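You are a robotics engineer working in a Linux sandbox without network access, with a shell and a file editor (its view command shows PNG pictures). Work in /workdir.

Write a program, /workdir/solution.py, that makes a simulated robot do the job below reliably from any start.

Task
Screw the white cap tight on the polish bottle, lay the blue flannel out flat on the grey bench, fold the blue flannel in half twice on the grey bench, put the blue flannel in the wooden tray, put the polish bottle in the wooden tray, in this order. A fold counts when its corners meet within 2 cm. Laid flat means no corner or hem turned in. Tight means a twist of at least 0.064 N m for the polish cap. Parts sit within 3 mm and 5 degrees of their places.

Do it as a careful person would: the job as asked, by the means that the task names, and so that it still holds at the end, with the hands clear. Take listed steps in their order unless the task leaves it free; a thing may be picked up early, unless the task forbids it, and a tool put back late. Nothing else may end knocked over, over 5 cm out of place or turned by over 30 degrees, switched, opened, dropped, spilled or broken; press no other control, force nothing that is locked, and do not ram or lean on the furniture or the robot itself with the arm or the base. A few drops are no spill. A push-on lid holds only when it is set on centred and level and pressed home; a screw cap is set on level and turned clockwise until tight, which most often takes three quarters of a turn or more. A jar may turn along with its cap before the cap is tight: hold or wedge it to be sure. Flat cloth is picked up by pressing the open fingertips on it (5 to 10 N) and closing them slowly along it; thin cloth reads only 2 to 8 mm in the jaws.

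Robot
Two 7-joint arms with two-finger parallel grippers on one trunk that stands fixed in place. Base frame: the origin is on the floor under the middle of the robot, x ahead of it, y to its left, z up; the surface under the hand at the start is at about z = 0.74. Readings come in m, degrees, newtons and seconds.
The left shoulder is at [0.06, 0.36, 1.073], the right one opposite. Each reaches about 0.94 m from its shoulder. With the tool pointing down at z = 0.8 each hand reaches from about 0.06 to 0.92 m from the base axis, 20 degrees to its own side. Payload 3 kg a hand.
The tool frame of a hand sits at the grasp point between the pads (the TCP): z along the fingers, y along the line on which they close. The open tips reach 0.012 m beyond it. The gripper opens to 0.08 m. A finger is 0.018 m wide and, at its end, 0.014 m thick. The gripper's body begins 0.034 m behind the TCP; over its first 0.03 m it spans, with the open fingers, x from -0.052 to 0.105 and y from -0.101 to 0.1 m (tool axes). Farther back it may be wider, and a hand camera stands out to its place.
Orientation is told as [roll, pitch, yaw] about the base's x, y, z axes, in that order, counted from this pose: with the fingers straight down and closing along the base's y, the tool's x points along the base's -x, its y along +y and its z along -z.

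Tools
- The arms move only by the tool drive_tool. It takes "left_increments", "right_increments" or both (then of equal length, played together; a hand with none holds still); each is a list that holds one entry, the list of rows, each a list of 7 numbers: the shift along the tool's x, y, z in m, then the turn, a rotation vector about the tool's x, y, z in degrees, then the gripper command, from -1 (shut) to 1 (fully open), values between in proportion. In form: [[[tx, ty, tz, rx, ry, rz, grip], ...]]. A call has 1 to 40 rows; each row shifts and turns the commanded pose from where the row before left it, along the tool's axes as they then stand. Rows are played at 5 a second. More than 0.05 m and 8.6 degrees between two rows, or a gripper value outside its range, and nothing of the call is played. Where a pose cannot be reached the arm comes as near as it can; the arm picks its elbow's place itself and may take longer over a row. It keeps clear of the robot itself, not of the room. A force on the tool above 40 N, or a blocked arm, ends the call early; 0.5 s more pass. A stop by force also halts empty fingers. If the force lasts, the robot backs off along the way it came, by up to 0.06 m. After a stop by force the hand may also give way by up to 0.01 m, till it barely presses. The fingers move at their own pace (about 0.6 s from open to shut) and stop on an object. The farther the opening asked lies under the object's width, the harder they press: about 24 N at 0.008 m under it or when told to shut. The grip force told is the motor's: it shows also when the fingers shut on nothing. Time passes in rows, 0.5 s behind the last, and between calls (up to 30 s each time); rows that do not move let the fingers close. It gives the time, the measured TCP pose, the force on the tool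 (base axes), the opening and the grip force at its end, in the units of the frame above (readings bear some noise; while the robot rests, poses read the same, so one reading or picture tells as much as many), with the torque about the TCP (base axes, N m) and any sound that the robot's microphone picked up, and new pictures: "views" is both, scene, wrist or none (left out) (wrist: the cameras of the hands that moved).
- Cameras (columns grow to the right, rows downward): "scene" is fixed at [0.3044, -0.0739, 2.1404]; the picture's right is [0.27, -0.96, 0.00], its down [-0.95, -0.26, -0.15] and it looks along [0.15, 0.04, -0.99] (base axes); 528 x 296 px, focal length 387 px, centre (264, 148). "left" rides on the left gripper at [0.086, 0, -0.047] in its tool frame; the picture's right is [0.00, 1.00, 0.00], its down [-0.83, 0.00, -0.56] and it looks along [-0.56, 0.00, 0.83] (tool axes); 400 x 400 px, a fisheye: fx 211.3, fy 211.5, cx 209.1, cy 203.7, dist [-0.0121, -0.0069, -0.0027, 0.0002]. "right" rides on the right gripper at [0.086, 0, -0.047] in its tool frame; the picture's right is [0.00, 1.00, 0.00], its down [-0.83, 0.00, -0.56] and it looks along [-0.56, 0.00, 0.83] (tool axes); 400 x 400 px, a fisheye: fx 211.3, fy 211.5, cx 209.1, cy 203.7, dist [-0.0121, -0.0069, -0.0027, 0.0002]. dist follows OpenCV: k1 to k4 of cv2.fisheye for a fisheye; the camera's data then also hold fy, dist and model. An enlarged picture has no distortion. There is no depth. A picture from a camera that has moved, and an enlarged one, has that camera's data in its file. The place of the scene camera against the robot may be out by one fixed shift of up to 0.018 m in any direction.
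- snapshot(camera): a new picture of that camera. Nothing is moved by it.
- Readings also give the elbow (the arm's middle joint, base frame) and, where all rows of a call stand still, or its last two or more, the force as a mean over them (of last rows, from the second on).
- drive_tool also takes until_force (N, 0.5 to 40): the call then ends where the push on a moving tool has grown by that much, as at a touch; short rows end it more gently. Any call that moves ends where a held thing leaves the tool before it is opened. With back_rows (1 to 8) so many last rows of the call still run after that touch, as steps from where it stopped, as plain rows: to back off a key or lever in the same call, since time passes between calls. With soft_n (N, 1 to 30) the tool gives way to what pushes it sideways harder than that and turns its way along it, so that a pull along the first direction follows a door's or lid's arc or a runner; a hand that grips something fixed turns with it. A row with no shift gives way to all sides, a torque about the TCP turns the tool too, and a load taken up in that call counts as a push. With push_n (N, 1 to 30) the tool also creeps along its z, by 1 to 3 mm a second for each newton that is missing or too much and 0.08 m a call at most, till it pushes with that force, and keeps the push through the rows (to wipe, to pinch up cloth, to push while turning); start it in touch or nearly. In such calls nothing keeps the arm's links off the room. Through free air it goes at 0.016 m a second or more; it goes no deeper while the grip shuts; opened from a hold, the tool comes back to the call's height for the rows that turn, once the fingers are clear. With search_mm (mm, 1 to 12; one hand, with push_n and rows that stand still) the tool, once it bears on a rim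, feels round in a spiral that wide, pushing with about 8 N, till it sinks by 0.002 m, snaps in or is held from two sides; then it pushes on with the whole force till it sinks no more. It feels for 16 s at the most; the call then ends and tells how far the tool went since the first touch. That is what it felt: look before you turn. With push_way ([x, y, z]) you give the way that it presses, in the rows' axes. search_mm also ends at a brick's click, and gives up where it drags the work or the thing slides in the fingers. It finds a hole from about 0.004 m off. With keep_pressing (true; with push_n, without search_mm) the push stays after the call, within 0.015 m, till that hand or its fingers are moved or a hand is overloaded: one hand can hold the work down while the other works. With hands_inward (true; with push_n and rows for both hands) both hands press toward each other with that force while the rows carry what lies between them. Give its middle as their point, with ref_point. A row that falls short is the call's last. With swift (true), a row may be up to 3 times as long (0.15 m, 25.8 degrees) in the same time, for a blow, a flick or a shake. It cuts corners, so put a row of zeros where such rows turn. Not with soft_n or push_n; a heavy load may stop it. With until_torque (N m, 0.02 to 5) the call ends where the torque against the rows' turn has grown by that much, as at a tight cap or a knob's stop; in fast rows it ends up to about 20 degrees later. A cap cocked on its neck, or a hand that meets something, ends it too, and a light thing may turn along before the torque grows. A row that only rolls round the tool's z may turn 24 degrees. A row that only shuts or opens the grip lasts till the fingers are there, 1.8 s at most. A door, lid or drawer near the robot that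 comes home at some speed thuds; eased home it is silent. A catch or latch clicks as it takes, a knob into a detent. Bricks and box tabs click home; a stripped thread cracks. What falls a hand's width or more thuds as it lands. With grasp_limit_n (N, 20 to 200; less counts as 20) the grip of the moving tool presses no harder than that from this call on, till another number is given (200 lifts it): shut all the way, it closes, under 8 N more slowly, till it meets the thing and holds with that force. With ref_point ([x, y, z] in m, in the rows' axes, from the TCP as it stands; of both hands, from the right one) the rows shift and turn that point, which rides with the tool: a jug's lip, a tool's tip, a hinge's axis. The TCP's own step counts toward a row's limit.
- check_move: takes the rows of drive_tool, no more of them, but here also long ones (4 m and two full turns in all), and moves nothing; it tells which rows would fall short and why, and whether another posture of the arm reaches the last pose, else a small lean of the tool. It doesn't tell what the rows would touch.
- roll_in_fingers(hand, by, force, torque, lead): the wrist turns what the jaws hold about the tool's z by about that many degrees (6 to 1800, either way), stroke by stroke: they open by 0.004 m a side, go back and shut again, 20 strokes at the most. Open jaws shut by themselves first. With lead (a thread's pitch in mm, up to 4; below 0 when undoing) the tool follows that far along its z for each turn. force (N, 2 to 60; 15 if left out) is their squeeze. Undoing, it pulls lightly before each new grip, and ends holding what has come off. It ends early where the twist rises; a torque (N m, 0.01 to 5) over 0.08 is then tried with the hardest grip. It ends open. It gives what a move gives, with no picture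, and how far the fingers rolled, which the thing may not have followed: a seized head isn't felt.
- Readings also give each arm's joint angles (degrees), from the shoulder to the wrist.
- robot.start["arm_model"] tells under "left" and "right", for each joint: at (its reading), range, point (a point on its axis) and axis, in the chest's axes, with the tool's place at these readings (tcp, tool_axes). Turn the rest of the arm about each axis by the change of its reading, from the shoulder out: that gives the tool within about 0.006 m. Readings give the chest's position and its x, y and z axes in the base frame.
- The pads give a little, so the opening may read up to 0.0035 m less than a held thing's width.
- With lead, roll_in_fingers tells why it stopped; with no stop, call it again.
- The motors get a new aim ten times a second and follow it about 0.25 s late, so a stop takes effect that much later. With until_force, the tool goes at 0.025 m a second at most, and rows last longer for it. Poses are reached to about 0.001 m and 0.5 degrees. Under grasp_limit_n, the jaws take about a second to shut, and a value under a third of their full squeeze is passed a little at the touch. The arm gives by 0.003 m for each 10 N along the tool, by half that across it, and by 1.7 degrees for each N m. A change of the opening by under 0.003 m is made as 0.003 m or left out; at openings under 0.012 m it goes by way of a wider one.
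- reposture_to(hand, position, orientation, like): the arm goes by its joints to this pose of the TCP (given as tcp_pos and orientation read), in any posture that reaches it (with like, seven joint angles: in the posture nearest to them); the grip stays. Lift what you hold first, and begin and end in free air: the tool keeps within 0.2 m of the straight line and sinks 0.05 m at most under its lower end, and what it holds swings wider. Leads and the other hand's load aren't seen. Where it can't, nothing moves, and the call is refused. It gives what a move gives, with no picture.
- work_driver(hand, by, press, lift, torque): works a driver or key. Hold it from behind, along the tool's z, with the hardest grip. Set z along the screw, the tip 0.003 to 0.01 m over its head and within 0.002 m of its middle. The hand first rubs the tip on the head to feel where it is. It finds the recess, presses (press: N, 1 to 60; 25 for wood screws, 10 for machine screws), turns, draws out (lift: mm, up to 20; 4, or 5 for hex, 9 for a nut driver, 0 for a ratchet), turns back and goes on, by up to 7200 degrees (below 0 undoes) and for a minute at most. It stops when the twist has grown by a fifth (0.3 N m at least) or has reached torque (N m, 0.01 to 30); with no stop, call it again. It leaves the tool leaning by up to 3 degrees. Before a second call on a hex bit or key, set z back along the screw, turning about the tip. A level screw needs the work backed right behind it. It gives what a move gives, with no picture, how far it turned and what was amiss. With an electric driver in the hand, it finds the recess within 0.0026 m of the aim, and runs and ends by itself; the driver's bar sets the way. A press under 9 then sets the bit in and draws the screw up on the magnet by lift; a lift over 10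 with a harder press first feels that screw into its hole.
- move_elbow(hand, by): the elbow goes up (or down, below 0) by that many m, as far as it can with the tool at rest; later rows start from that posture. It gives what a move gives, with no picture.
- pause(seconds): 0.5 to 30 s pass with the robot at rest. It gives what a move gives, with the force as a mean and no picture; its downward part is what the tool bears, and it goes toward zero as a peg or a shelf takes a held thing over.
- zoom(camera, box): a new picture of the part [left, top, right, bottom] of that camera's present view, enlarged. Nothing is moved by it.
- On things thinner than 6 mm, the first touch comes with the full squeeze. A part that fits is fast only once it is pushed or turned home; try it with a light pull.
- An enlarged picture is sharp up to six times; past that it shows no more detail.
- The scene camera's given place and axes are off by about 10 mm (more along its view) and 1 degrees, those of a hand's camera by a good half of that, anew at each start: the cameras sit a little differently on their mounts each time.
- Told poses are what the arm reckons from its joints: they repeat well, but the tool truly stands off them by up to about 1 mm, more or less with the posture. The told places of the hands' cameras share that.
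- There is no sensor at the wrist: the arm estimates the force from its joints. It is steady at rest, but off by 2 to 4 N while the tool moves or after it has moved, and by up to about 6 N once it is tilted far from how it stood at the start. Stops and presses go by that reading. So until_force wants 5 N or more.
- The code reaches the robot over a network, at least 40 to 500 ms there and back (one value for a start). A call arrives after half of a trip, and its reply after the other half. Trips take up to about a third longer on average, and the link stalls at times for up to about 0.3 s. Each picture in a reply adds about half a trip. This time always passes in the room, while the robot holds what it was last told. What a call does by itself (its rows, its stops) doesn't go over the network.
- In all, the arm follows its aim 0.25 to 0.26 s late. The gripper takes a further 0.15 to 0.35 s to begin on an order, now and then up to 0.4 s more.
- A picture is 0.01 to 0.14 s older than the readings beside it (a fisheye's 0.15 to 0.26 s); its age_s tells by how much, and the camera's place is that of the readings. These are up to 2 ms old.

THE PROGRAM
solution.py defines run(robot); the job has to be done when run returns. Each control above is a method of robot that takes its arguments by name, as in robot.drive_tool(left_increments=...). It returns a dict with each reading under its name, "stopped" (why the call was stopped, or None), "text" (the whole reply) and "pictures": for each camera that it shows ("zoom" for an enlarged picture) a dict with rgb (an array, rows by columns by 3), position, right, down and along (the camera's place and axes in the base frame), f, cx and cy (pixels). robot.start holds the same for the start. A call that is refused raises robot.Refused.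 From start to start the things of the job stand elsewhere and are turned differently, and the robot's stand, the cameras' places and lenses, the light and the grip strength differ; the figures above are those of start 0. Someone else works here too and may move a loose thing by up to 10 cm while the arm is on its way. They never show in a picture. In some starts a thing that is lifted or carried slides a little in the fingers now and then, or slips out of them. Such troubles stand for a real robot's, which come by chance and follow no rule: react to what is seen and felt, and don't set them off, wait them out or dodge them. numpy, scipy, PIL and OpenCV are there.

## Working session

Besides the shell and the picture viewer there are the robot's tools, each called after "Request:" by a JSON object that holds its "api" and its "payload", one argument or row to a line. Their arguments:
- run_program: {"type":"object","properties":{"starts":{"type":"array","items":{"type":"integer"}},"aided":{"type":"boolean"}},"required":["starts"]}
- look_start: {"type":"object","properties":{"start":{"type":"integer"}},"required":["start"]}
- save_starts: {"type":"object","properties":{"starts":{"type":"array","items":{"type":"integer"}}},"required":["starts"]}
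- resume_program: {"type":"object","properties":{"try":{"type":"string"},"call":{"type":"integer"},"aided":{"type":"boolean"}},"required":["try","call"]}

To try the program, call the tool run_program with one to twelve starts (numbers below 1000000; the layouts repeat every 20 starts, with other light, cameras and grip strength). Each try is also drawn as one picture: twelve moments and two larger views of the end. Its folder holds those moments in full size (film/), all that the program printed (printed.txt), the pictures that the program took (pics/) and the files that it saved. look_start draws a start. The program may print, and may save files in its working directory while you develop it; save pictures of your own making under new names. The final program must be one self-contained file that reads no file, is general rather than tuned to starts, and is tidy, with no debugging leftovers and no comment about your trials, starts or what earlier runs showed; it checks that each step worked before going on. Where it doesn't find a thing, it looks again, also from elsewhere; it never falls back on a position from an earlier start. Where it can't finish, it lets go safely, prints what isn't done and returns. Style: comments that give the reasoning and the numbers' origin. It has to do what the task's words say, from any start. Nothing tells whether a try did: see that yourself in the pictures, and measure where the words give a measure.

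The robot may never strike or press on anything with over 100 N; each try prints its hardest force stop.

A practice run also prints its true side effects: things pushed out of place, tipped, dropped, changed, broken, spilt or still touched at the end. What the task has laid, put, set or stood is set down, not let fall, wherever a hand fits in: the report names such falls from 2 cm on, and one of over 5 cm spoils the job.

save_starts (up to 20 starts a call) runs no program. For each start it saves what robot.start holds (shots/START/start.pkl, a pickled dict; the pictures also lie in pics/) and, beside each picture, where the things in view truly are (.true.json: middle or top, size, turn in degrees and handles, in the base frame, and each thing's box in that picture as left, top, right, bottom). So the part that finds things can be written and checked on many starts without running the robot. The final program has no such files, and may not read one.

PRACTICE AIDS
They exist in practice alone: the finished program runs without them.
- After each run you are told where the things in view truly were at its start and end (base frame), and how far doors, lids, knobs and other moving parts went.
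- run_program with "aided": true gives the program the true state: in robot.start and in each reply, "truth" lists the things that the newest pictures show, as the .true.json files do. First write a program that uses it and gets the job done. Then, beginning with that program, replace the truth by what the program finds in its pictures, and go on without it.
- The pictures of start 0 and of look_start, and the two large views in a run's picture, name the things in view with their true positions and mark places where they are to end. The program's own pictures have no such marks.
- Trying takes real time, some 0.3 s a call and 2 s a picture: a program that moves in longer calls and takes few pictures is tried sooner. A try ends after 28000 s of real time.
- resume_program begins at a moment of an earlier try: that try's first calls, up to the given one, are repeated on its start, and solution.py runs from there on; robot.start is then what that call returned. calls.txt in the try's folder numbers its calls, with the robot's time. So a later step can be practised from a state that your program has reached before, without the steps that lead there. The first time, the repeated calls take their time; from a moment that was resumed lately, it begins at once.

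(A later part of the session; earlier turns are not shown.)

```bash
cd /workdir; sed -n 1,330p src/d_cloth.py
```

```text
# ---------------------------------------------------------------- the flannel

SHORT, LONG = 0.314, 0.392      # the flannel's sides
INSET = 0.029                   # from a corner's tip to the middle of a pinch: both fingertips lie on the cloth
SPAN = 0.034                    # opening for that pinch
SCOOP, SCOOPED = 0.06, 0.055    # opening for sweeping up all four plies, and how much of them it takes
HELD = 0.0015                   # two plies read 0.002 or more, empty jaws 0.001 or less


class Flannel:
    def __init__(self, arms, eyes, site):
        self.arms, self.eyes, self.site = arms, eyes, site
        self.middle, self.radius = np.array([site.front + 0.23, site.left - 0.2]), 0.2
        self.laid_by = []       # where the hands last let go of it after it had hung
        self.spine = 0.0        # the bearing of the first fold, as seen from the flannel's middle

    def look(self, yaw=None, aside=0.0, hand=RIGHT):
        """The flannel's outline, seen from above."""
        for _ in range(4):
            self.picture = picture = self.eyes.survey(hand, self.middle, self.radius, yaw, aside)
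            white = self.eyes.white[hand]
            rough = flannel_outline(Plan([picture], self.middle, 0.4, grain=0.002), white)
            if rough is None:
                raise Failed("the flannel is not to be seen")
            middle, radius = cv2.minEnclosingCircle(rough.astype("f4"))
            whole = open_view(picture, on_bench(middle + (rough - middle) * 1.06)).all()
            self.middle, self.radius = np.array(middle), radius + 0.02
            if whole:
                break
        sharp = self.eyes.enlarged(hand, picture, self.middle, self.radius)
        self.plan = Plan([picture, sharp], self.middle, self.radius + 0.02)
        outline = flannel_outline(self.plan, white)
        keep('look', self.plan.rgb.astype('u1'), self.plan.origin, outline)  # DEV
        return outline

    def close_look(self, hand, xy, z=BENCH + 0.002):
        """The outline round a place in the hand's present picture."""
        plan = Plan([self.eyes.picture(hand)], xy, 0.1, z)
        outline = flannel_outline(plan, self.eyes.white[hand])
        keep('near', plan.rgb.astype('u1'), plan.origin, outline)  # DEV
        if outline is None:
            raise Failed("the flannel is not where it was")
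        return outline

    def corner_near(self, hand, tip, within=0.06):
        near = [c for c in holds_on(self.close_look(hand, tip), tip) if np.linalg.norm(c.tip - tip) < within]
        return min(near, key=lambda c: c.flaw + np.linalg.norm(c.tip - tip) / 0.015, default=None)

    def press(self, hand, q, lowest=BENCH + TIPS - 0.004):
        """Sets the fingertips down on what lies under pose q."""
        arms = self.arms
        by_tray = self.site.tray.outside(q[:2]) < 0.05
        start = max(q[2], lowest + 0.014, (RIM + TIPS + 0.008) * by_tray)
        arms.must({hand: [moved(q, z=start + 0.02), moved(q, z=start)]})
        arms.go({hand: [moved(q, z=lowest)]}, step=0.002, until_force=5)
        if by_tray and arms.pose[hand][2] > RIM + TIPS - 0.002:
            raise Failed("a finger has come down on the tray's rim")

    def stroke(self, hand, by, opening, push):
        """Opens or shuts the jaws slowly while the tips press on the cloth and the hand moves `by`."""
        here, before = self.arms.pose[hand], self.arms.opening[hand]
        count = max(4, int(abs(opening - before) / 0.004))
        path = [(moved(here, by * k / count), before + (opening - before) * k / count) for k in range(count + 1)]
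        return self.arms.go({hand: [None] + path}, push_n=push)

    def pinch(self, hand, corner, yaw):
        """Pinches up the cloth at a corner. The hand moves inward by half the opening as it
        shuts, so that the rest of the cloth stays where it is. True if the jaws hold it."""
        arms = self.arms
        q = pose(corner.tip + INSET * corner.way, 0.76, yaw)
        # the fingers reach 0.033 m from the pinch's middle, and must clear the tray's rim
        q = moved(q, -np.clip(0.038 - self.site.tray.outside(q[:2]), 0, 0.025) * self.site.tray.across)
        arms.must({hand: [(moved(q, z=0.82), SPAN)]})
        self.press(hand, q)
        self.stroke(hand, corner.way * SPAN / 2, 0.0, 7)
        return arms.go({hand: [moved(arms.pose[hand], up=0.025)]}) and arms.width[hand] > HELD

    def way_over(self, hand, corner, twist, wound):
        yaw = within_wrist(hand, corner.tip, unwrapped(bearing(corner.way), wound) + twist, 18)
        above = pose(corner.tip + INSET * corner.way, HOVER, yaw)
        here = self.arms.pose[hand]
        return [(moved(here, z=max(here[2], HOVER)), SPAN), moved(above, z=max(HOVER, min(here[2], 0.95))), above]

    def take(self, hand, corner, twists, wound):
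        """Tries to pinch a corner with each twist in turn, looking closely before each try. A twist
        is the hand's yaw less the bearing of the corner's bisector, which is counted from near
        `wound`. Cloth buckles more readily one way than the other. Returns the twist that took."""
        for twist in twists:
            path = self.way_over(hand, corner, twist, wound)
            if not self.arms.can({hand: path}):
                continue
            self.arms.must({hand: path[:2]})
            self.arms.unwind(hand)
            self.arms.must({hand: path[2:]}, look=True)
            corner = self.corner_near(hand, corner.tip)
            if corner is None:
                return None
            print('take', hand, twist, _r(corner.tip), _r(corner.way), corner.flaw); cloth()  # DEV
            yaw = self.way_over(hand, corner, twist, wound)[-1][3]
            if self.pinch(hand, corner, yaw):
                return yaw - unwrapped(bearing(corner.way), wound)
        return None

    def unpinch(self, hand, twist):
        """Sets a pinch down and undoes it: the opening fingertips spread the cloth out again."""
        arms = self.arms
        way = heading(arms.pose[hand][3] - twist)
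        # coming down inward turns the dangling tip outward, so that it isn't tucked under
        here = moved(arms.pose[hand], way * 0.02, z=BENCH + TIPS + 0.004)
        arms.must({hand: [here]}, step=0.005)
        arms.go({hand: [moved(here, z=BENCH + TIPS - 0.004)]}, step=0.002, until_force=5)
        self.stroke(hand, -way * (SPAN / 2 + 0.026), SPAN, 5)
        arms.must({hand: [moved(arms.pose[hand], up=0.04)]})

    def check_held(self, hands=HANDS):
        if min(self.arms.width[h] for h in hands) < HELD:
            raise Failed("the flannel has slipped from a hand")

    def let_go(self):
        """Lays whatever part of the flannel is still held down along its place, and opens."""
        arms, site = self.arms, self.site
        holding = [h for h in HANDS if arms.opening[h] < 0.002 and arms.width[h] > HELD]
        empty = [h for h in HANDS if h not in holding and arms.pose[h][2] < 0.95]
        if empty:
            arms.go({h: [(moved(arms.pose[h], (0, 0.02 * SIDE[h]), up=0.04), 0.04)] for h in empty})
        if len(holding) == 1:
            arms.park(OTHER[holding[0]])
        if any(arms.pose[h][2] > 0.87 for h in holding):
            middle = np.mean([arms.pose[h][:2] for h in holding], 0)
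            by = np.array([site.front + 0.42, site.left - 0.17]) - middle
            by *= next((k for k in np.linspace(1, 0.1, 10) if all(
                reaching(h, moved(arms.pose[h], k * by, z=0.78, lean=(0, 0)), 20) is not None for h in holding)), 0)
            arms.go({h: [moved(arms.pose[h], 0.25 * by, z=min(arms.pose[h][2], 1.0)),
                         moved(arms.pose[h], by, z=0.79, lean=(0, 0))] for h in holding}, step=0.03)
            self.middle, self.radius = middle + by / 2, 0.3
            self.laid_by = [arms.pose[h][:2] for h in holding]
        if holding:
            arms.go({h: [moved(arms.pose[h], z=min(arms.pose[h][2], 0.785))] for h in holding}, step=0.02)
            arms.go({h: [(None, 0.04)] * 3 + [moved(arms.pose[h], (0, 0.02 * SIDE[h]), z=CLEAR)] for h in holding})

    def push_aside(self):
        """Slides the heap away from the tray, to lay bare what its edge covers."""
        sheet = Sheet(self.look())
        self.slide(sheet, np.array([sheet.middle[0], max(sheet.middle[1] - 0.08, self.site.left - 0.32)]), 0)

    def choose_pair(self, outline, tried, brought):
        """Two places for the left and the right hand, with a hem between them that has the cloth
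        on its near or right side. What hung lowest is a true corner, and the hem that hangs from
        a true corner leads to the next one, so that each round comes nearer to a good pair.
        `brought` is the last pair's places if the left one has just been brought into reach."""
        holds = holds_on(outline, SHOULDER[LEFT][:2])
        if area(outline) > 0.7 * SHORT * LONG and not brought:
            sheet = Sheet(outline)
            return [min(holds, key=lambda c: np.linalg.norm(c.tip - sheet.corners[k])) for k in (0, 3)]

        def cost(pair):
            a, b = pair
            chord, askew = np.linalg.norm(a.tip - b.tip), wrap(bearing(b.tip - a.tip) + 90)
            hem = (a.index - b.index) % len(outline) * 0.001
            far = np.linalg.norm(a.tip - SHOULDER[LEFT][:2])
            if brought:
                place = np.linalg.norm(a.tip - brought[0]) / 0.01 + min(np.linalg.norm(b.tip - brought[1]) / 0.03, 3)
            elif self.laid_by:
                place = a.tip[0] / 0.05 + far / 0.15 + 10 * (a.tip[0] > self.laid_by[0][0] - 0.09)
            else:
                place = far / 0.06
            failed = sum(np.linalg.norm(c.tip - tip) < 0.02 for c in pair for tip in tried)
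            # one free hem runs straight and is as long as a side
            return (1.5 * a.flaw + b.flaw + 8 * (1 - chord / hem) + max(0, 0.26 - hem, hem - 0.41) / 0.05 + place
                    + 2 * failed + max(0, askew - 90, -askew) / 40 + 100 * (not -60 < askew < 160)
                    + 1000 * max(0, 0.14 - chord))

        return min(((a, b) for a in holds for b in holds if a.index != b.index), key=cost)

    def bring_near(self, corner, other):
        """The right hand drags a corner to where the left one reaches it, and no farther to the
        right than the other corner. Returns its new place."""
        arms, site = self.arms, self.site
        twist = self.take(RIGHT, corner, (90, 0, 90), bearing(outward(RIGHT, corner.tip)))
        if twist is None:
            raise Failed("a corner of the flannel cannot be pinched")
        here = arms.pose[RIGHT]
        goal = np.array([site.front + 0.09, site.left - 0.04])
        for xy in np.linspace(here[:2], goal, 20):
            if np.linalg.norm(xy - SHOULDER[LEFT][:2]) < 0.73 and xy[1] > other.tip[1] - 0.05:
                break
        arms.must({RIGHT: [moved(here, z=0.79), pose(xy, 0.79, here[3])]}, step=0.03)
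        self.unpinch(RIGHT, twist)
        return xy - INSET * heading(here[3] - twist)

    def take_pair(self, a, b):
        """The left hand pinches corner a and the right one b. Returns their twists."""
        arms = self.arms
        askew = wrap(bearing(b.tip - a.tip) + 90)
        twist = self.take(RIGHT, b, (0, -90, 0), askew + 135)
        if twist is None:
            raise Failed("a corner of the flannel cannot be pinched")
        # neighbouring corners buckle crosswise to each other
        twists = (-90, 0, -90) if twist > -45 else (0, -90, 0)
        here = arms.pose[RIGHT]
        xy, radius = here[:2], max(np.linalg.norm(here[:2] - a.tip), 0.24)
        # the right hand swings round corner a till its arm leaves room for the left one
        for shift in (0, 0.04, 0.04, 0.05, 0.06, 0.06, 0.06, 0.06, 0.06):
            aside = unit(unit(xy - a.tip) + [0, -1.5])
            xy = xy + shift * aside
            xy = a.tip + unit(xy - a.tip) * min(np.linalg.norm(xy - a.tip), radius + 0.02)
            arms.must({RIGHT: [pose(xy, 0.80, within_wrist(RIGHT, xy, here[3], 40), -30 * aside)]}, step=0.025)
            path = self.way_over(LEFT, a, twists[0], askew - 135)
            if arms.can({LEFT: path + [moved(path[-1], 0.03 * a.way + 0.015 * aside, z=0.76)]}):
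                break
        twists = {RIGHT: twist, LEFT: self.take(LEFT, a, twists, askew - 135)}
        if twists[LEFT] is None:
            arms.park(LEFT)
            arms.must({RIGHT: [moved(here, z=0.79)]}, step=0.025)
            self.unpinch(RIGHT, twist)
            raise Failed("a corner of the flannel cannot be pinched")
        return twists

    def off_the_shoulder(self):
        """How far to the left the flannel must hang so that, close to the trunk, the left hand passes the right shoulder."""
        return max(0, -0.17 - self.site.left) if self.site.front < 0.3 else 0

    def hang_and_lay(self, twists):
        """Hangs the flannel out taut before the bench, and draws it on over the front edge, which
        combs it flat."""
        arms, site = self.arms, self.site
        # Up and round until the hands stand side by side, leaning apart so that the arms keep clear.
        start = dict(arms.pose)
        middle, gap = (start[LEFT] + start[RIGHT])[:2] / 2, (start[LEFT] - start[RIGHT])[:2]
        yaw = {h: -135 * SIDE[h] + twists[h] for h in HANDS}
        aside = self.off_the_shoulder()
        hang = np.array([max(site.front - 0.02, 0.25), site.left - SHORT / 2 + aside])
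        paths = {h: [] for h in HANDS}
        for share, z, lean in [(0, 0.82, 15), (0.15, 0.95, 22), (0.55, 1.08, 22), (1, 1.13, 10)]:
            across = heading(bearing(gap) + min(1, 1.6 * share) * wrap(90 - bearing(gap)))
            apart = np.linalg.norm(gap) + share * max(0, 0.23 - np.linalg.norm(gap))
            for h in HANDS:
                paths[h].append(pose(middle + share * (hang - middle) + SIDE[h] * across * apart / 2, z,
                                     start[h][3] + share * (yaw[h] - start[h][3]),
                                     -SIDE[h] * unit(across + [0, 1.5]) * (lean if share or h == LEFT else 28)))
        arms.must(paths, step=0.035)
        arms.go({RIGHT: [moved(arms.pose[RIGHT], (0, arms.pose[LEFT][1] - 0.345 - arms.pose[RIGHT][1]))]},
                step=0.004, until_force=6)
        self.check_held()
        apart = arms.pose[LEFT][1] - arms.pose[RIGHT][1] - 0.004
        depth = LONG if apart < 0.295 else SHORT
        print('apart', apart, arms.width)  # DEV
        y = {LEFT: site.left - 0.035, RIGHT: site.left - 0.035 - apart}
        end = site.front + 0.02 + depth - 0.035
        while reaching(LEFT, pose((end + 0.015, y[LEFT]), 0.755, 0), 17) is None:
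            end -= 0.005
        x = hang[0]
        way = [(x, aside, BENCH + depth - 0.03), (x, aside, BENCH + depth - 0.14), (x + 0.08, 0, BENCH + depth - 0.21),
               (end - 0.04, 0, 0.788), (end, 0, 0.777)]
        # close to the trunk the fingers point back, or the elbows would have to fold too far
        paths = {h: [pose((x, y[h] + by), z, yaw[h], (-np.clip((0.35 - x) * 220, 0, 22), 0)) for x, by, z in way]
                 for h in HANDS}
        lean = reaching(LEFT, pose((end + 0.015, y[LEFT]), 0.755, 0), 17)[4:]
        paths[LEFT][-2:] = [moved(q, lean=lean) for q in paths[LEFT][-2:]]
        arms.must(paths, step=0.03)
        self.middle, self.radius = np.array([end - depth / 2 + 0.03, (y[LEFT] + y[RIGHT]) / 2]), 0.27
        self.laid_by = [arms.pose[h][:2] for h in HANDS]
        for hand in HANDS:
            self.unpinch(hand, twists[hand])

    def drag(self, start, by, opening=0.0, push=5):
        """Drags the cloth under the right hand's fingertips. Open, they stand apart across the way."""
        arms = self.arms
        yaw = bearing(outward(RIGHT, start)) if opening == 0 else wrap(2 * bearing(by)) / 2
        leans = [reaching(RIGHT, pose(xy, BENCH + TIPS, yaw), 35, heading(yaw) if opening else None) for xy in (start, start + by)]
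        if any(lean is None for lean in leans):
            raise Failed("a part of the flannel is out of reach")
        q = pose(start, 0.768, yaw, max((r[4:] for r in leans), key=np.linalg.norm))
        arms.must({RIGHT: [(moved(arms.pose[RIGHT], z=max(arms.pose[RIGHT][2], CLEAR)), opening), moved(q, z=CLEAR)]}, turn=8.4)
        self.press(RIGHT, q)
        arms.go({RIGHT: [None, moved(arms.pose[RIGHT], by)]}, step=0.008 if opening else 0.005, push_n=push)
        arms.must({RIGHT: [moved(arms.pose[RIGHT], z=HOVER)]})

    def draw_off_tray(self, outline, corner):
        """Drags the cloth next to a corner to the right, till a pinch there would clear the tray's rim."""
        tray = self.site.tray
        inner = outline + 0.012 * leftward((np.roll(outline, -5, 0) - np.roll(outline, 5, 0)).T / 0.01).T
        inner = inner[tray.outside(inner) > 0.025]
        if len(inner) == 0:
            raise Failed("the flannel lies in the tray too soon")
        over = tray.local(corner.tip + INSET * corner.way)[1] + TRAY[1] / 2
        self.drag(inner[np.linalg.norm(inner - corner.tip, axis=1).argmin()], -min(over + 0.07, 0.15) * tray.across)

    def draw_out(self, sheet):
        """Pulls out a wrinkle by the corner that lies farthest short of its place."""
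        sides = np.roll(sheet.corners, -1, 0) - sheet.corners
        missing = np.maximum([SHORT, LONG, SHORT, LONG] - np.linalg.norm(sides, axis=1), 0)
        stretched = sides * (missing / np.linalg.norm(sides, axis=1))[:, None]
        out = np.array([unit(corner - sheet.middle) for corner in sheet.corners])
        pulls = np.roll(stretched, 1, 0) - stretched + sheet.gaps[:, None] * out
        k = np.argmax(np.linalg.norm(pulls, axis=1) * [0.5, 0.5, 1, 1])
        start = sheet.corners[k] - (0.016 + sheet.gaps[k]) * out[k]
        self.drag(start, 1.2 * pulls[k])

    def draw_on(self, outline, by):
        """Slides the flannel farther onto the bench by its far hem, with the fingers clear of the tray."""
        far = outline[outline[:, 0] > outline[:, 0].max() - 0.04]
        y = min(far[:, 1].mean(), self.site.left - 0.06)
        start = edge_along(outline, np.array([self.site.front + 0.02, y]), np.array([1.0, 0])) - [0.022, 0]
        self.drag(start, np.array([by, 0]), 0.08 * (np.ptp(far[:, 1]) > 0.15), 7)
        self.laid_by = [xy + [by, 0] for xy in self.laid_by]

    def spread(self, tries=18):
        """Lays the flannel flat with its long sides pointing away. Returns it as a Sheet."""
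        front = self.site.front
        mended, tried, brought, drawn = 0, [], None, False
        for _ in range(tries):
            outline = self.look()
            cloth('look')  # DEV
            sheet = Sheet(outline)
            print('# sheet', _r([sheet.length, sheet.width, sheet.dent]), _r(sheet.gaps), _r(sheet.points, 0), _r(sheet.corners))  # DEV
            # a corner that has only slid inward keeps its point; one that is turned in is cut off straight
            tucked = np.any((sheet.gaps > 0.011) & (sheet.points > 148)) or sheet.gaps.max() > 0.03
            slack = np.array([LONG - sheet.length, SHORT - sheet.width])
            whole = not tucked and -0.012 < slack.min() and slack.max() < 0.035 and sheet.dent < 0.015
            overhangs = self.laid_by and not drawn and outline[:, 0].min() < front + 0.012
            short_of = front + 0.015 + LONG - sheet.corners[2:, 0].min() if abs(slack[1]) < 0.02 else 0.06
            try:
                if overhangs and short_of > 0.008:
                    drawn = True
                    self.draw_on(outline, min(short_of + 0.005, 0.22))
                elif whole and slack.max() < 0.01 and sheet.dent < 0.01 and sheet.gaps.max() < (0.018 if mended else 0.014):
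                    return sheet
```

```bash
cd /workdir; sed -n 330,650p src/d_cloth.py
```

```text
                    return sheet
                elif whole and mended < 2:
                    mended += 1
                    self.draw_out(sheet)
                else:
                    a, b = self.choose_pair(outline, tried, brought)
                    keep('pair', a.tip, b.tip)  # DEV
                    handy = in_reach(LEFT, pose(a.tip + (INSET + SPAN / 2) * a.way, 0.752, 0))
                    crowded = [c for c in (a, b) if self.site.tray.outside(c.tip + INSET * c.way) < 0.022]
                    tried += [a.tip, b.tip]
                    if crowded:
                        self.draw_off_tray(outline, crowded[0])
                        tried = tried[:-2]
                    elif handy and (brought or a.tip[1] > b.tip[1] - 0.1):
                        mended, brought, drawn = 0, None, False
                        self.hang_and_lay(self.take_pair(a, b))
                        tried = []
                    else:
                        brought = self.bring_near(a, b), b.tip
                        tried = tried[:-2]
            except Failed as trouble:
                print('# trouble', trouble)  # DEV
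                brought = None
                self.let_go()
                self.site.look_at_tray()
        raise Failed("the flannel is not laid flat")

    # ------------------------------------------------------------ folding

    def measure(self, sheet):
        """Two more looks, one from beside the last and one turned round, tell how the camera
        is tilted and turned on its mount, and so the corners' places to about a millimetre."""
        yaw = self.arms.pose[RIGHT][3]
        views = [(self.picture, sheet.corners)]
        to_body = np.sign(heading(yaw + 90) @ (SHOULDER[RIGHT][:2] + [0.45, 0] - sheet.middle))
        turned = yaw + 180 * np.sign(bearing(outward(RIGHT, sheet.middle)) + 45 - yaw)
        for yaw, aside in ((yaw, 0.17 * to_body), (turned, 0)):
            corners = Sheet(self.look(yaw, aside)).corners
            views.append((self.picture, corners))
        error, corners, misfit = fit_mount(self.eyes.pads[RIGHT], views)
        C = cloth('flat')[:, :2]; C = C[np.argsort([(bearing(p - C.mean(0)) - 90) % 360 for p in C])]  # DEV
        keep('views', self.eyes.pads[RIGHT], views)  # DEV
        print('# mount', _r(1000 * error, 1), round(misfit, 1), _r(1000 * (corners - C), 0))  # DEV
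        self.eyes.error[RIGHT] = error
        sheet.place(corners)

    def carry(self, stages, step):
        """Takes both hands through the stages, and checks that they still hold the flannel."""
        paths = {h: [reaching(h, stage[h]) for stage in stages] for h in HANDS}
        if any(q is None for path in paths.values() for q in path):
            raise Failed("the fold is out of reach")
        self.arms.must({h: [kept_over(q, 0.004 + (RIM if h == LEFT else BENCH)) for q in path]
                        for h, path in paths.items()}, step=step, turn=6, look=True)
        cloth('carry')  # DEV
        self.check_held()

    def gather(self, grasp, span):
        """Sets the hands' fingertips down, and shuts them slowly while they press on the cloth."""
        arms = self.arms
        arms.must({h: [(moved(grasp[h], up=0.04), span), moved(grasp[h], up=0.013)] for h in grasp})
        for hand in grasp:
            arms.go({hand: [moved(grasp[hand], up=-0.004)]}, step=0.002, until_force=5)
        self.shut(grasp, 7)
        cloth('swept')  # DEV

    def shut(self, hands, push):
        """Cloth that gives way between the tips can end such a call early, so it is taken up again."""
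        arms = self.arms
        for _ in range(3):
            shares = np.linspace(1, 0, 2 + int(max(arms.width[h] for h in hands) / 0.005))
            if arms.go({h: [None] + [(None, k * arms.width[h]) for k in shares] + [None] * 2 for h in hands}, push_n=push):
                break

    def fold_once(self, sheet):
        """Pinches up the middle line at both hems, lifts it till the halves hang together, and
        draws them onto the bench over its front edge, which combs both plies taut."""
        arms, site = self.arms, self.site
        near_left, near_right, far_right, far_left = sheet.corners
        ends = {LEFT: near_left + unit(far_left - near_left) * LONG / 2,
                RIGHT: near_right + unit(far_right - near_right) * LONG / 2}
        left = unit(ends[LEFT] - ends[RIGHT])

        def grasp_at(hand, xy):
            q = pose(xy - SIDE[hand] * left * 0.016, BENCH + TIPS, bearing(left) - 180 * (hand == LEFT))
            # up to 11 degrees of lean keep the left camera over the tray's rim
            return reaching(hand, q, 11, -left) if hand == LEFT else q

        nearer = next((d for d in np.arange(0, 0.11, 0.01) if grasp_at(LEFT, ends[LEFT] - d * sheet.ahead) is not None), 0)
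        if nearer:
            start = (near_left + near_right) / 2 + (nearer + 0.025) * sheet.ahead
            self.drag(start, -(nearer + 0.01) * sheet.ahead, 0.08)
            shifts = Sheet(self.look()).corners[:1:-1] - [far_left, far_right]
            print('# nearer', nearer, _r(shifts)); cloth('nearer')  # DEV
            ends = {h: ends[h] + shift for h, shift in zip(HANDS, shifts)}
            left = unit(ends[LEFT] - ends[RIGHT])
        grasp = {h: grasp_at(h, ends[h]) for h in HANDS}
        if grasp[LEFT] is None:
            raise Failed("the flannel lies out of the left hand's reach")
        arms.must({h: [(moved(grasp[h], z=0.95), 0.052)] for h in HANDS}, turn=8.4)
        for hand in HANDS:
            arms.unwind(hand)
        self.gather(grasp, 0.052)
        start = dict(arms.pose)
        apart = np.linalg.norm((start[LEFT] - start[RIGHT])[:2])
        y = {LEFT: site.left - 0.03, RIGHT: site.left - 0.03 - apart}
        top, hang, end = BENCH + LONG / 2 + 0.03, max(site.front - 0.025, 0.24), site.front + LONG / 2 + 0.01
        self.carry([{h: moved(start[h], z=0.775) for h in HANDS}], 0.025)
        aside = self.off_the_shoulder()
        way = [(start[LEFT][0], 0, top), ((start[LEFT][0] + hang) / 2, aside, top), (hang, aside, top), (hang, 0, 0.82),
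               (site.front + 0.02, 0, 0.78), (site.front + 0.08, 0, 0.765), (end, 0, 0.765)]
        self.carry([{h: moved(start[h], z=top) for h in HANDS}]
                   + [{h: pose((x, y[h] + by), z, -90 * SIDE[h]) for h in HANDS} for x, by, z in way], 0.02)
        arms.must({h: [(None, 0.03)] * 3 + [moved(arms.pose[h], z=CLEAR)] for h in HANDS})
        self.middle, self.radius = np.array([end - LONG / 4, y[LEFT] - apart / 2]), 0.21

    def slide(self, sheet, middle, turn):
        """Slides and turns the folded flannel under the open fingertips: the plies grip each
        other better than the bench, so they move as one."""
        arms, site = self.arms, self.site
        # the fingertips stand apart along the longer side, with the wrist in the middle of its range
        easiest = bearing(outward(RIGHT, sheet.middle)) + 45 - turn / 2
        yaw = easiest + wrap(2 * (bearing(sheet.ahead) + 90 * (sheet.length > sheet.width) - easiest)) / 2
        if not (yaw_fits(RIGHT, sheet.middle, yaw) and yaw_fits(RIGHT, middle, yaw + turn)):
            yaw = easiest
        q = pose(sheet.middle, 0.77, yaw)
        arms.park(LEFT)
        arms.must({RIGHT: [(moved(arms.pose[RIGHT], z=max(arms.pose[RIGHT][2], CLEAR)), 0.08), moved(q, z=CLEAR)]}, turn=8.4)
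        self.press(RIGHT, q)
        here = arms.pose[RIGHT]
        # it turns where its corners stay clear of the tray and on the bench
        radius = np.hypot(sheet.length, sheet.width) / 2
        free = np.array([max(here[0], site.front + radius), min(here[1], site.left - radius)])
        path = [pose(free, here[2], yaw), pose(free, here[2], yaw + turn)] if abs(turn) > 20 else []
        arms.go({RIGHT: [None] + path + [pose(middle, here[2], yaw + turn)]}, step=0.01, turn=5, push_n=4)
        self.middle, self.spine = arms.pose[RIGHT][:2], self.spine + arms.pose[RIGHT][3] - here[3]
        arms.must({RIGHT: [moved(arms.pose[RIGHT], z=CLEAR)]})

    def square_corner(self, hand, guess, a, b):
        """Where two edges meet in the hand's picture; a and b point inward along them."""
        outline = self.close_look(hand, guess, BENCH + 0.003)
        near = outline[np.linalg.norm(outline - guess, axis=1) < 0.09]
        if len(near) == 0:
            raise Failed("a corner of the flannel is not to be seen")
        inside = near[(near @ (a + b)).argmin()] + 0.03 * (a + b)
        return edge_along(outline, inside, -a) + edge_along(outline, inside, -b) - inside

    def fold_again(self, sheet):
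        """Sweeps up one end of both plies and lays it on the other. The first fold leaves the plies
        a few millimetres askew, to the side that the twill tells, and the outer ply of this fold loses
        about 0.014 m on its way round. So the end at which the lower ply stands out is the one to take."""
        arms, ahead = self.arms, sheet.ahead
        weave = Plan([self.eyes.enlarged(RIGHT, self.picture, sheet.middle, 0.07)], sheet.middle, 0.07)
        usual, mirrored = (twill(weave, unit(ahead + side * sheet.left)) for side in (1, -1))
        print('# twill', usual, mirrored)  # DEV
        side = -1 if mirrored > usual + 0.0012 else 1       # the ribs give about 0.004, grain up to 0.0008
        way, (target, corner) = side * sheet.left, sheet.corners[:2][::side]
        span, yaw = 0.044, bearing(ahead)
        held = span - 0.005
        q = pose(corner + (held - span / 2) * way + 0.08 * ahead, 0.87, yaw, 3 * way)
        arms.must({RIGHT: [(moved(arms.pose[RIGHT], z=CLEAR), span), q]}, look=True)
        outline = self.close_look(RIGHT, q[:2] - 0.04 * ahead, BENCH + 0.003)
        inside = q[:2] + 0.02 * way
        edge = edge_along(outline, inside - 0.02 * ahead, -way) + 0.02 * ahead
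        inset = (inside - edge_along(outline, inside, -ahead)) @ ahead
        self.gather({RIGHT: moved(q, edge + (held - span / 2) * way - q[:2], z=BENCH + TIPS)}, span)
        radius, lifted = SHORT / 2 - held, arms.pose[RIGHT][:2]

        def carry(base, sense, angles):
            arms.must({RIGHT: [pose(base + sense * radius * (1 - np.cos(a)) * way,
                                    max(0.775, BENCH + TIPS + 0.9 * radius * np.sin(a)), yaw)
                               for a in np.radians(angles)]}, step=0.018, look=True)
            cloth('carry')  # DEV
            self.check_held([RIGHT])

        carry(lifted, 1, [0, 30, 60, 90])
        target = target - span / 2 * way        # the sweep has drawn the flannel along
        for angles in ([70, 45], [25, 0]):
            target = self.square_corner(RIGHT, target, -way, ahead)
            carry(target + (inset - 0.001) * ahead - (held + 0.004) * way, -1, angles)
        arms.must({RIGHT: [(None, 0.08)] * 4})
        cloth('opened')  # DEV
        self.middle, self.radius, self.spine = target - SHORT / 4 * way + LONG / 4 * ahead, 0.15, yaw
        # The corner on the first fold is stiff and stays curled up: it is brushed over.
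        start = pose(target + 0.178 * ahead - 0.11 * way, 0.768, yaw)
        arms.must({RIGHT: [moved(arms.pose[RIGHT], z=0.82), moved(start, z=0.82), (None, 0.0), start]})
        arms.must({RIGHT: [moved(start, 0.12 * way)]}, step=0.012)
        cloth('wiped')  # DEV
        self.uncurl(target, -way, ahead)

    def uncurl(self, corner, along_hem, along_side):
        """The sweep leaves the upper corners curled up. Half a pinch on them, made and undone,
        bends them the other way."""
        arms = self.arms
        yaw = bearing(outward(RIGHT, corner)) + 45
        yaw += wrap(2 * (bearing(along_side) - yaw)) / 2
        q = pose(corner + 0.028 * along_hem + 0.014 * along_side, HOVER, yaw)
        arms.must({RIGHT: [(moved(arms.pose[RIGHT], z=HOVER), 0.03), q]}, look=True, turn=8.4)
        q = moved(q, self.square_corner(RIGHT, corner, along_hem, along_side) - corner, z=0.775)
        # close to the shoulder the hand leans across the jaws' line, so that both fingertips bear
        leaned = reaching(RIGHT, moved(q, z=BENCH + TIPS), 22, -along_side)
        self.press(RIGHT, q if leaned is None else moved(q, lean=leaned[4:]))
        for opening in (0.016, 0.034):
            self.stroke(RIGHT, np.zeros(2), opening, 5)
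        arms.must({RIGHT: [moved(arms.pose[RIGHT], z=HOVER)]})
        cloth('bent')  # DEV

    def measures(self, sheet, *sides):
        """Whether the sheet is a clean rectangle with these sides."""
        off = np.sort([sheet.length, sheet.width]) - np.sort(sides)
        return np.all((-0.016 < off) & (off < 0.014)) and sheet.gaps.max() < 0.02 and sheet.dent < 0.015

    def attempt(self, step, sheet, before, after):
        """Does a step, and again while it has left the flannel as it was. Returns the new Sheet."""
        for _ in range(3):
            done = True
            try:
                step(sheet)
            except Failed as trouble:
                print('# trouble', trouble)  # DEV
                done = False
                self.let_go()
            sheet = Sheet(self.look())
            cloth(step.__name__)  # DEV
            print('# sheet', _r([sheet.length, sheet.width, sheet.dent]), _r(sheet.gaps), _r(sheet.corners))  # DEV
            if done and self.measures(sheet, *after):
                return sheet
            if not self.measures(sheet, *before):
                break
        raise Failed("a fold of the flannel has not come out even")

    def fold(self, sheet):
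        """Folds the flat flannel twice. Returns it as a Sheet."""
        self.measure(sheet)
        flat, once, twice = (LONG, SHORT), (LONG / 2, SHORT), (LONG / 2, SHORT / 2)
        sheet = self.attempt(self.fold_once, sheet, flat, once)
        return self.attempt(self.fold_again, sheet, once, twice)

    def spread_and_fold(self):
        """A fold that comes out uneven is undone by laying the flannel out anew."""
        for _ in range(3):
            sheet = self.spread()
            try:
                return self.fold(sheet)
            except Failed as trouble:
                print('# trouble', trouble)  # DEV
                self.let_go()
        raise Failed("the flannel's folds do not come out even")

    # ------------------------------------------------------------ into the tray

    def scoop(self, hand, edge, out, yaw):
        """Sweeps up the edge of all four plies; `out` points away from the flannel. The outer finger
        runs along the bench, while the inner one stands still and pins the plies, so that none shifts."""
        arms = self.arms

        def at(opening, z):
            # the inner fingertip stands higher than the outer one by the pressed plies' thickness
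            rise = 0.002 + 0.0008 * opening / SCOOP
            tilt = min(5, np.degrees(np.arcsin(rise / (opening + 0.014))))
            return pose(edge + (opening / 2 - SCOOPED) * out, z, yaw, -tilt * out)

        def sweep(last, push):
            openings = np.linspace(arms.width[hand], last, 2 + int(abs(arms.width[hand] - last) / 0.004))
            return arms.go({hand: [None] * 2 + [(at(w, arms.pose[hand][2]), w) for w in openings] + [None] * 2}, push_n=push)

        arms.must({hand: [(moved(arms.pose[hand], z=max(arms.pose[hand][2], 0.93)), SCOOP), at(SCOOP, 0.93), at(SCOOP, 0.82)]},
                  turn=8.4, look=True)
        edge = edge_along(self.close_look(hand, edge, BENCH + 0.005), edge - 0.04 * out, out)
        self.press(hand, at(SCOOP, 0.77))
        any(sweep(0, 15) for _ in range(3))
        arms.must({hand: [moved(arms.pose[hand], up=0.02, lean=(0, 0))]})
        cloth('scoop')  # DEV
        if arms.width[hand] < 0.004:        # four plies read over 0.005, one reads 0.002
            self.press(hand, at(0, 0.77))
            sweep(SCOOP, 5)
            raise Failed("not all plies are in the jaws")

    def draw_in(self, sheet, along):
        """Scoops up the side of the first fold, which faces the tray, and draws the flannel over the rim by it."""
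        arms, tray = self.arms, self.site.tray
        edge = edge_along(sheet.outline, sheet.middle, sheet.left)
        # 0.006 m past the middle, so that the trailing corners do not stay on the rim
        end = pose(tray.at(along, LONG / 4 + 0.006 - SCOOPED), 0.776, bearing(tray.along))
        hand = RIGHT if in_reach(RIGHT, pose(edge, BENCH + TIPS, 0)) and reaching(RIGHT, end, 15) is not None else LEFT
        arms.park(OTHER[hand])
        self.scoop(hand, edge, sheet.left, bearing(sheet.ahead))
        # Lower, the rim would hold the bottom ply back; higher, the plies would hang free and fan out.
        arc = [moved(end, -short * tray.across, z=z) for short, z in ((0.17, 0.865), (0.10, 0.86), (0.04, 0.83), (0.01, 0.80))]
        arms.must({hand: [moved(arms.pose[hand], 0.01 * sheet.left, z=0.82), *arc, end, None]}, step=0.012)
        self.middle = tray.at(along, 0)
        self.check_held([hand])
        cloth('down')  # DEV
        arms.must({hand: [(None, 0.02)] * 3 + [moved(end, z=CLEAR)]}, step=0.015)

    def into_tray(self, sheet):
        """Lays the folded flannel across the tray's near end. Returns its outline there."""
        site = self.site
        site.look_at_tray()
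        along = SHORT / 4 + 0.025 - TRAY[0] / 2
        for _ in range(4):
            tray = site.tray
            try:
                if tray.outside(sheet.outline).min() > -0.015:
                    beside = tray.at(along, -TRAY[1] / 2 - 0.05 - LONG / 4)
                    self.spine += wrap(4 * (bearing(sheet.ahead) - self.spine)) / 4
                    turn = wrap(bearing(tray.across) - self.spine)
                    if abs(turn) > 5 or np.linalg.norm(sheet.middle - beside) > 0.015:
                        self.slide(sheet, beside, turn)
                        sheet = Sheet(self.look())
                cloth('slid')  # DEV
                self.draw_in(sheet, along)
            except Failed as trouble:
                print('# trouble', trouble)  # DEV
                self.let_go()
            site.look_at_tray()
            sheet = Sheet(self.look(hand=handier(self.middle)))
            cloth('tray')  # DEV
            print('# outside', site.tray.outside(sheet.outline).max(), _r([sheet.length, sheet.width, sheet.dent]), _r(sheet.gaps))  # DEV
            if site.tray.outside(sheet.outline).max() < 0:
                return sheet.outline
        raise Failed("the flannel does not lie in the tray")
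```

```bash
cd /workdir; cat dev/mk.sh dev/hook.py dev/box.py; echo ------; cat dev/exp095.py; echo ------; cat dev/exp.py; cat dev/src.py
```

```text
cd /workdir; cat src/*.py dev/hook.py dev/box.py dev/exp.py > solution.py; python3 -c "import ast;ast.parse(open('solution.py').read())"
python3 dev/names.py solution.py

import time as _time, pickle as _pickle, os as _os, sys as _sys
_T0=_time.time(); _L=[]; _D=[]; TRUTH={}
def print(*a):
    _L.append(" ".join(str(x) for x in a)); open("log.txt","w").write("\n".join(_L)+"\n")
def _r(v,n=3): return np.round(np.asarray(v,float),n).tolist()
def _see(r):
    for t in r.get('truth') or []: TRUTH[t['name']]=t
def cloth(tag=''):
    f=TRUTH.get('blue flannel')
    if not f: return None
    C=np.array(f['own_corners'])
    print('S',tag,C.tolist(),f['lies_open'],f['top_z'],'sides',[round(float(np.linalg.norm(C[i]-C[(i+1)%4])),3) for i in range(4)]); return C
def things(tag):
    c,b=TRUTH.get('polish cap'),TRUTH.get('polish bottle')
    if c and b: print('T',tag,'cap',c['centre'],c['tilt'],'bot',b['centre'],b['tilt'],'rel',(c['yaw']-b['yaw'])%360)
def keep(tag,*things):
    _D.append((tag,things,dict(TRUTH))); _pickle.dump(_D,open('keep.pkl','wb'))
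class Spy:
    def __init__(s,robot): s.r=robot; s.start=robot.start; s.Refused=robot.Refused; s.n=0; s.t=robot.start.get('time_s',0); _see(robot.start)
    def __getattr__(s,name):
        def call(**kw):
            if _time.time()-_T0>V.get('limit',1e9) and s.n>0: raise SystemExit('time limit')
            t0=_time.time(); r=getattr(s.r,name)(**kw); s.n+=1; _see(r)
            for k,p in (r.get('pictures') or {}).items(): cv2.imwrite('c%03d_%s.jpg'%(s.n,k),p['rgb'][:,:,::-1],[1,92])
            f=_sys._getframe(1)
            while f.f_code.co_name in('go','must','can','note'): f=f.f_back
            tag='%d %s:%s'%(s.n,f.f_code.co_name,f.f_lineno)
            ex=' | '.join(l for l in r['text'].split('\n') if not l.startswith(('left_','right_','chest','time_s','left joints','right joints','stopped','stops so far')))
            if name=='check_move': print(tag,'check',ex[:200])
            elif 'time_s' in r and 'left_tcp_pos' in r:
                hs=[h for h in HANDS if h+'_increments' in kw or kw.get('hand')==h] or HANDS
                print(tag,'t%.0f+%.1f(%.0f)'%(r['time_s'],r['time_s']-s.t,_time.time()-t0),*['%s%s%s w%.1f F%s q%s'%(h[0],_r(r[h+'_tcp_pos']),np.round(r[h+'_orientation']).astype(int).tolist(),1000*r[h+'_width'],np.round(r[h+'_contact_force']).astype(int).tolist(),np.round(r[h+'_joint angles']).astype(int).tolist()) for h in hs],(r['stopped'] or '')[:110],ex[:220]); s.t=r['time_s']
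            return r
        return call
import re as _re
START=int((_re.findall(r"start(\d+)",_os.getcwd()) or [0])[-1])
def RUN(): return int(_re.findall(r"(\d+)_start",_os.getcwd())[-1]) if '_start' in _os.getcwd() else int(_os.environ.get('N',48))
V=dict(tspan=0.06,gap=0.005,d0=0.0028,d1=0.002,most=5,move=0.5,tpush=15,lead=0.106,stages=[0],film=0,lift=0,high=0.82,back=0.005,power=1.3,shift=0)
_run=run
def sandbox(robot,log):
    """log: the 'cal' line (and the '# mount' error) of the try that is resumed"""
    robot=Spy(robot); arms=Arms(robot); eyes=Eyes(arms)
    eyes.error={LEFT:np.array(log[0])*1e-3,RIGHT:np.array(log[1])*1e-3}; eyes.white={LEFT:np.array(log[2]),RIGHT:np.array(log[3])}
    s=Site.__new__(Site); s.eyes=eyes; s.pictures={}; s.front=log[4]; s.tray=Tray(log[5],log[6]); s.left=s.tray.right-0.02
    return arms,eyes,s,Flannel(arms,eyes,s)
L290=([-1.0,2.9,-3.3,3.3,-1.0,-3.9],[-9.3,-3.0,4.7,2.4,-3.3,0.5],[0.0132,-0.0419],[-0.0011,-0.0221],0.26,(0.544,-0.04),-3)
def report(F,tag):
    sheet=Sheet(F.look()); cloth(tag); print('# sheet', _r([sheet.length, sheet.width, sheet.dent]), _r(sheet.gaps), _r(sheet.corners)); return sheet
L960=([-2.9,4.6,-1.2,0.7,-0.8,-2.7],[3.4,-3.6,0.0,-1.0,-3.1,-4.1],[0.015,-0.0435],[-0.0188,-0.030],0.311,(0.634,-0.013),-12.65)
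L961=([3.7,0.4,-2.3,-7.6,0.1,5.3],[1.7,1.4,-1.2,2.3,-5.6,9.4],[0.1119,-0.1136],[0.0421,-0.0911],0.313,(0.621,0.022),2.38)
L1005=([5.8, 3.9, -4.1, 0.7, 0.0, -2.1],[-5.9, -2.6, 1.7, -1.2, -8.8, 6.6],[-0.012,-0.0001],[-0.0855,0.0139],0.262,(0.633,0.151),-0.03)
L1019=([2.6, 1.8, -4.1, -3.6, -0.5, 1.9],[4.1, 4.7, -6.0, -5.7, 6.4, -8.0],[0.0887,-0.0848],[0.0531,-0.0484],0.362,(0.62,-0.02),-1.14)
L1027=([-3.8,0.7,8.4,-0.9,1.5,0.3],[-6.1,-0.7,9.6,-5.7,-2.8,2.5],[0.0046,-0.0122],[-0.0238,-0.0033],0.309,(0.715,0.011),10.72)
L1023=([-6.0,-2.9,5.4,-7.2,0.3,6.6],[6.0,0.7,-0.8,1.4,14.8,4.5],[0.0049,-0.021],[0.0127,-0.0127],0.409,(0.71,0.105),3.56)
------
V.update(limit=38*60)
_run=run
def run(robot):
    try: _run(Spy(robot))
    except SystemExit: print('FAILED time limit')
------
VAR={97:dict(span=0.06,move=0.3),98:dict(span=0.046,move=0.5),99:dict(span=0.06,move=0.5,along=0.03)}
ARC=dict(flat=((0.2,0.82),(0.14,0.82),(0.08,0.82),(0.04,0.82),(0.015,0.82),(0.006,0.805)),
         arc=((0.17, 0.865), (0.10, 0.86), (0.04, 0.83), (0.01, 0.80)))
def scoop(self, hand, edge, out, yaw):
    arms = self.arms
    def at(opening, z):
        rise = 0.002 + 0.0008 * opening / SCOOP
        tilt = min(5, np.degrees(np.arcsin(rise / (opening + 0.014))))
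        return pose(edge + (SCOOP/2 - SCOOPED - V['move']*(SCOOP-opening)) * out, z, yaw, -tilt * out)
    def sweep(last, push):
        openings = np.linspace(arms.width[hand], last, 2 + int(abs(arms.width[hand] - last) / 0.004))
        return arms.go({hand: [None] * 2 + [(at(w, arms.pose[hand][2]), w) for w in openings] + [None] * 2}, push_n=push)
    arms.must({hand: [(moved(arms.pose[hand], z=max(arms.pose[hand][2], 0.93)), SCOOP), at(SCOOP, 0.93), at(SCOOP, 0.82)]}, turn=8.4, look=True)
    edge = edge_along(self.close_look(hand, edge, BENCH + 0.005), edge - 0.04 * out, out)
    self.press(hand, at(SCOOP, 0.77))
    any(sweep(0, V['tpush']) for _ in range(3))
    cloth('scoop')
def trial(self,sheet,along):
    arms, tray = self.arms, self.site.tray
    edge = edge_along(sheet.outline, sheet.middle+V['shift']*sheet.ahead, sheet.left)
    end = pose(tray.at(along+V['shift'], LONG / 4 + 0.006 - SCOOPED), 0.776, bearing(tray.along))
    hand = RIGHT
    scoop(self,hand, edge, sheet.left, bearing(sheet.ahead))
    arc = [moved(end, -(short-(SCOOPED-0.055)*(short>0.05)) * tray.across, z=z) for short, z in ARC[V.get('arc','flat')]]
    stages=[[moved(arms.pose[hand], 0.01 * sheet.left, z=0.82,lean=(0,0)),arc[0]],arc[1:]+[end]]
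    for st in stages:
        arms.must({hand:st},step=0.015,look=True); cloth('way'); keep('film',self.eyes.picture(hand))
def run(robot):
    global SCOOP,SCOOPED
    arms,eyes,site,F=sandbox(robot,globals().get('L%d'%START,L1027)); n=RUN()
    tray=site.tray; along=SHORT/4+0.025-TRAY[0]/2
    F.middle,F.radius=tray.at(along,-TRAY[1]/2-0.05-LONG/4),0.15
    V.update(VAR[n]); print('# variant',VAR[n]); SCOOP=V['span']; SCOOPED=SCOOP-0.005
    try:
        sheet=report(F,'slid')
        trial(F,sheet,along+V.get('along',0))
    except Failed as e: print('FAILED',e)
L1027=([-3.8,0.7,8.4,-0.9,1.5,0.3],[-6.1,-0.7,9.6,-5.7,-2.8,2.5],[0.0046,-0.0122],[-0.0238,-0.0033],0.309,(0.715,0.011),10.72)
import glob
for f in sorted(glob.glob('/workdir/src/*.py')): exec(open(f).read())
def keep(*a): pass
import pickle,sys; sys.path.insert(0,'/workdir/dev'); from mont import mont
def load(pat,tag):
    for f in sorted(glob.glob('/workdir/runs/'+pat+'/keep.pkl'),key=lambda f:int(f.split('start')[-1].split('/')[0])):
        for k in pickle.load(open(f,'rb')):
            if k[0]==tag: yield int(f.split('start')[-1].split('/')[0]),k[1],k[2]
def top(plan): return np.ascontiguousarray(np.clip(plan.rgb,0,255).astype('u1')[:,:,::-1].transpose(1,0,2)[::-1,::-1])
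```

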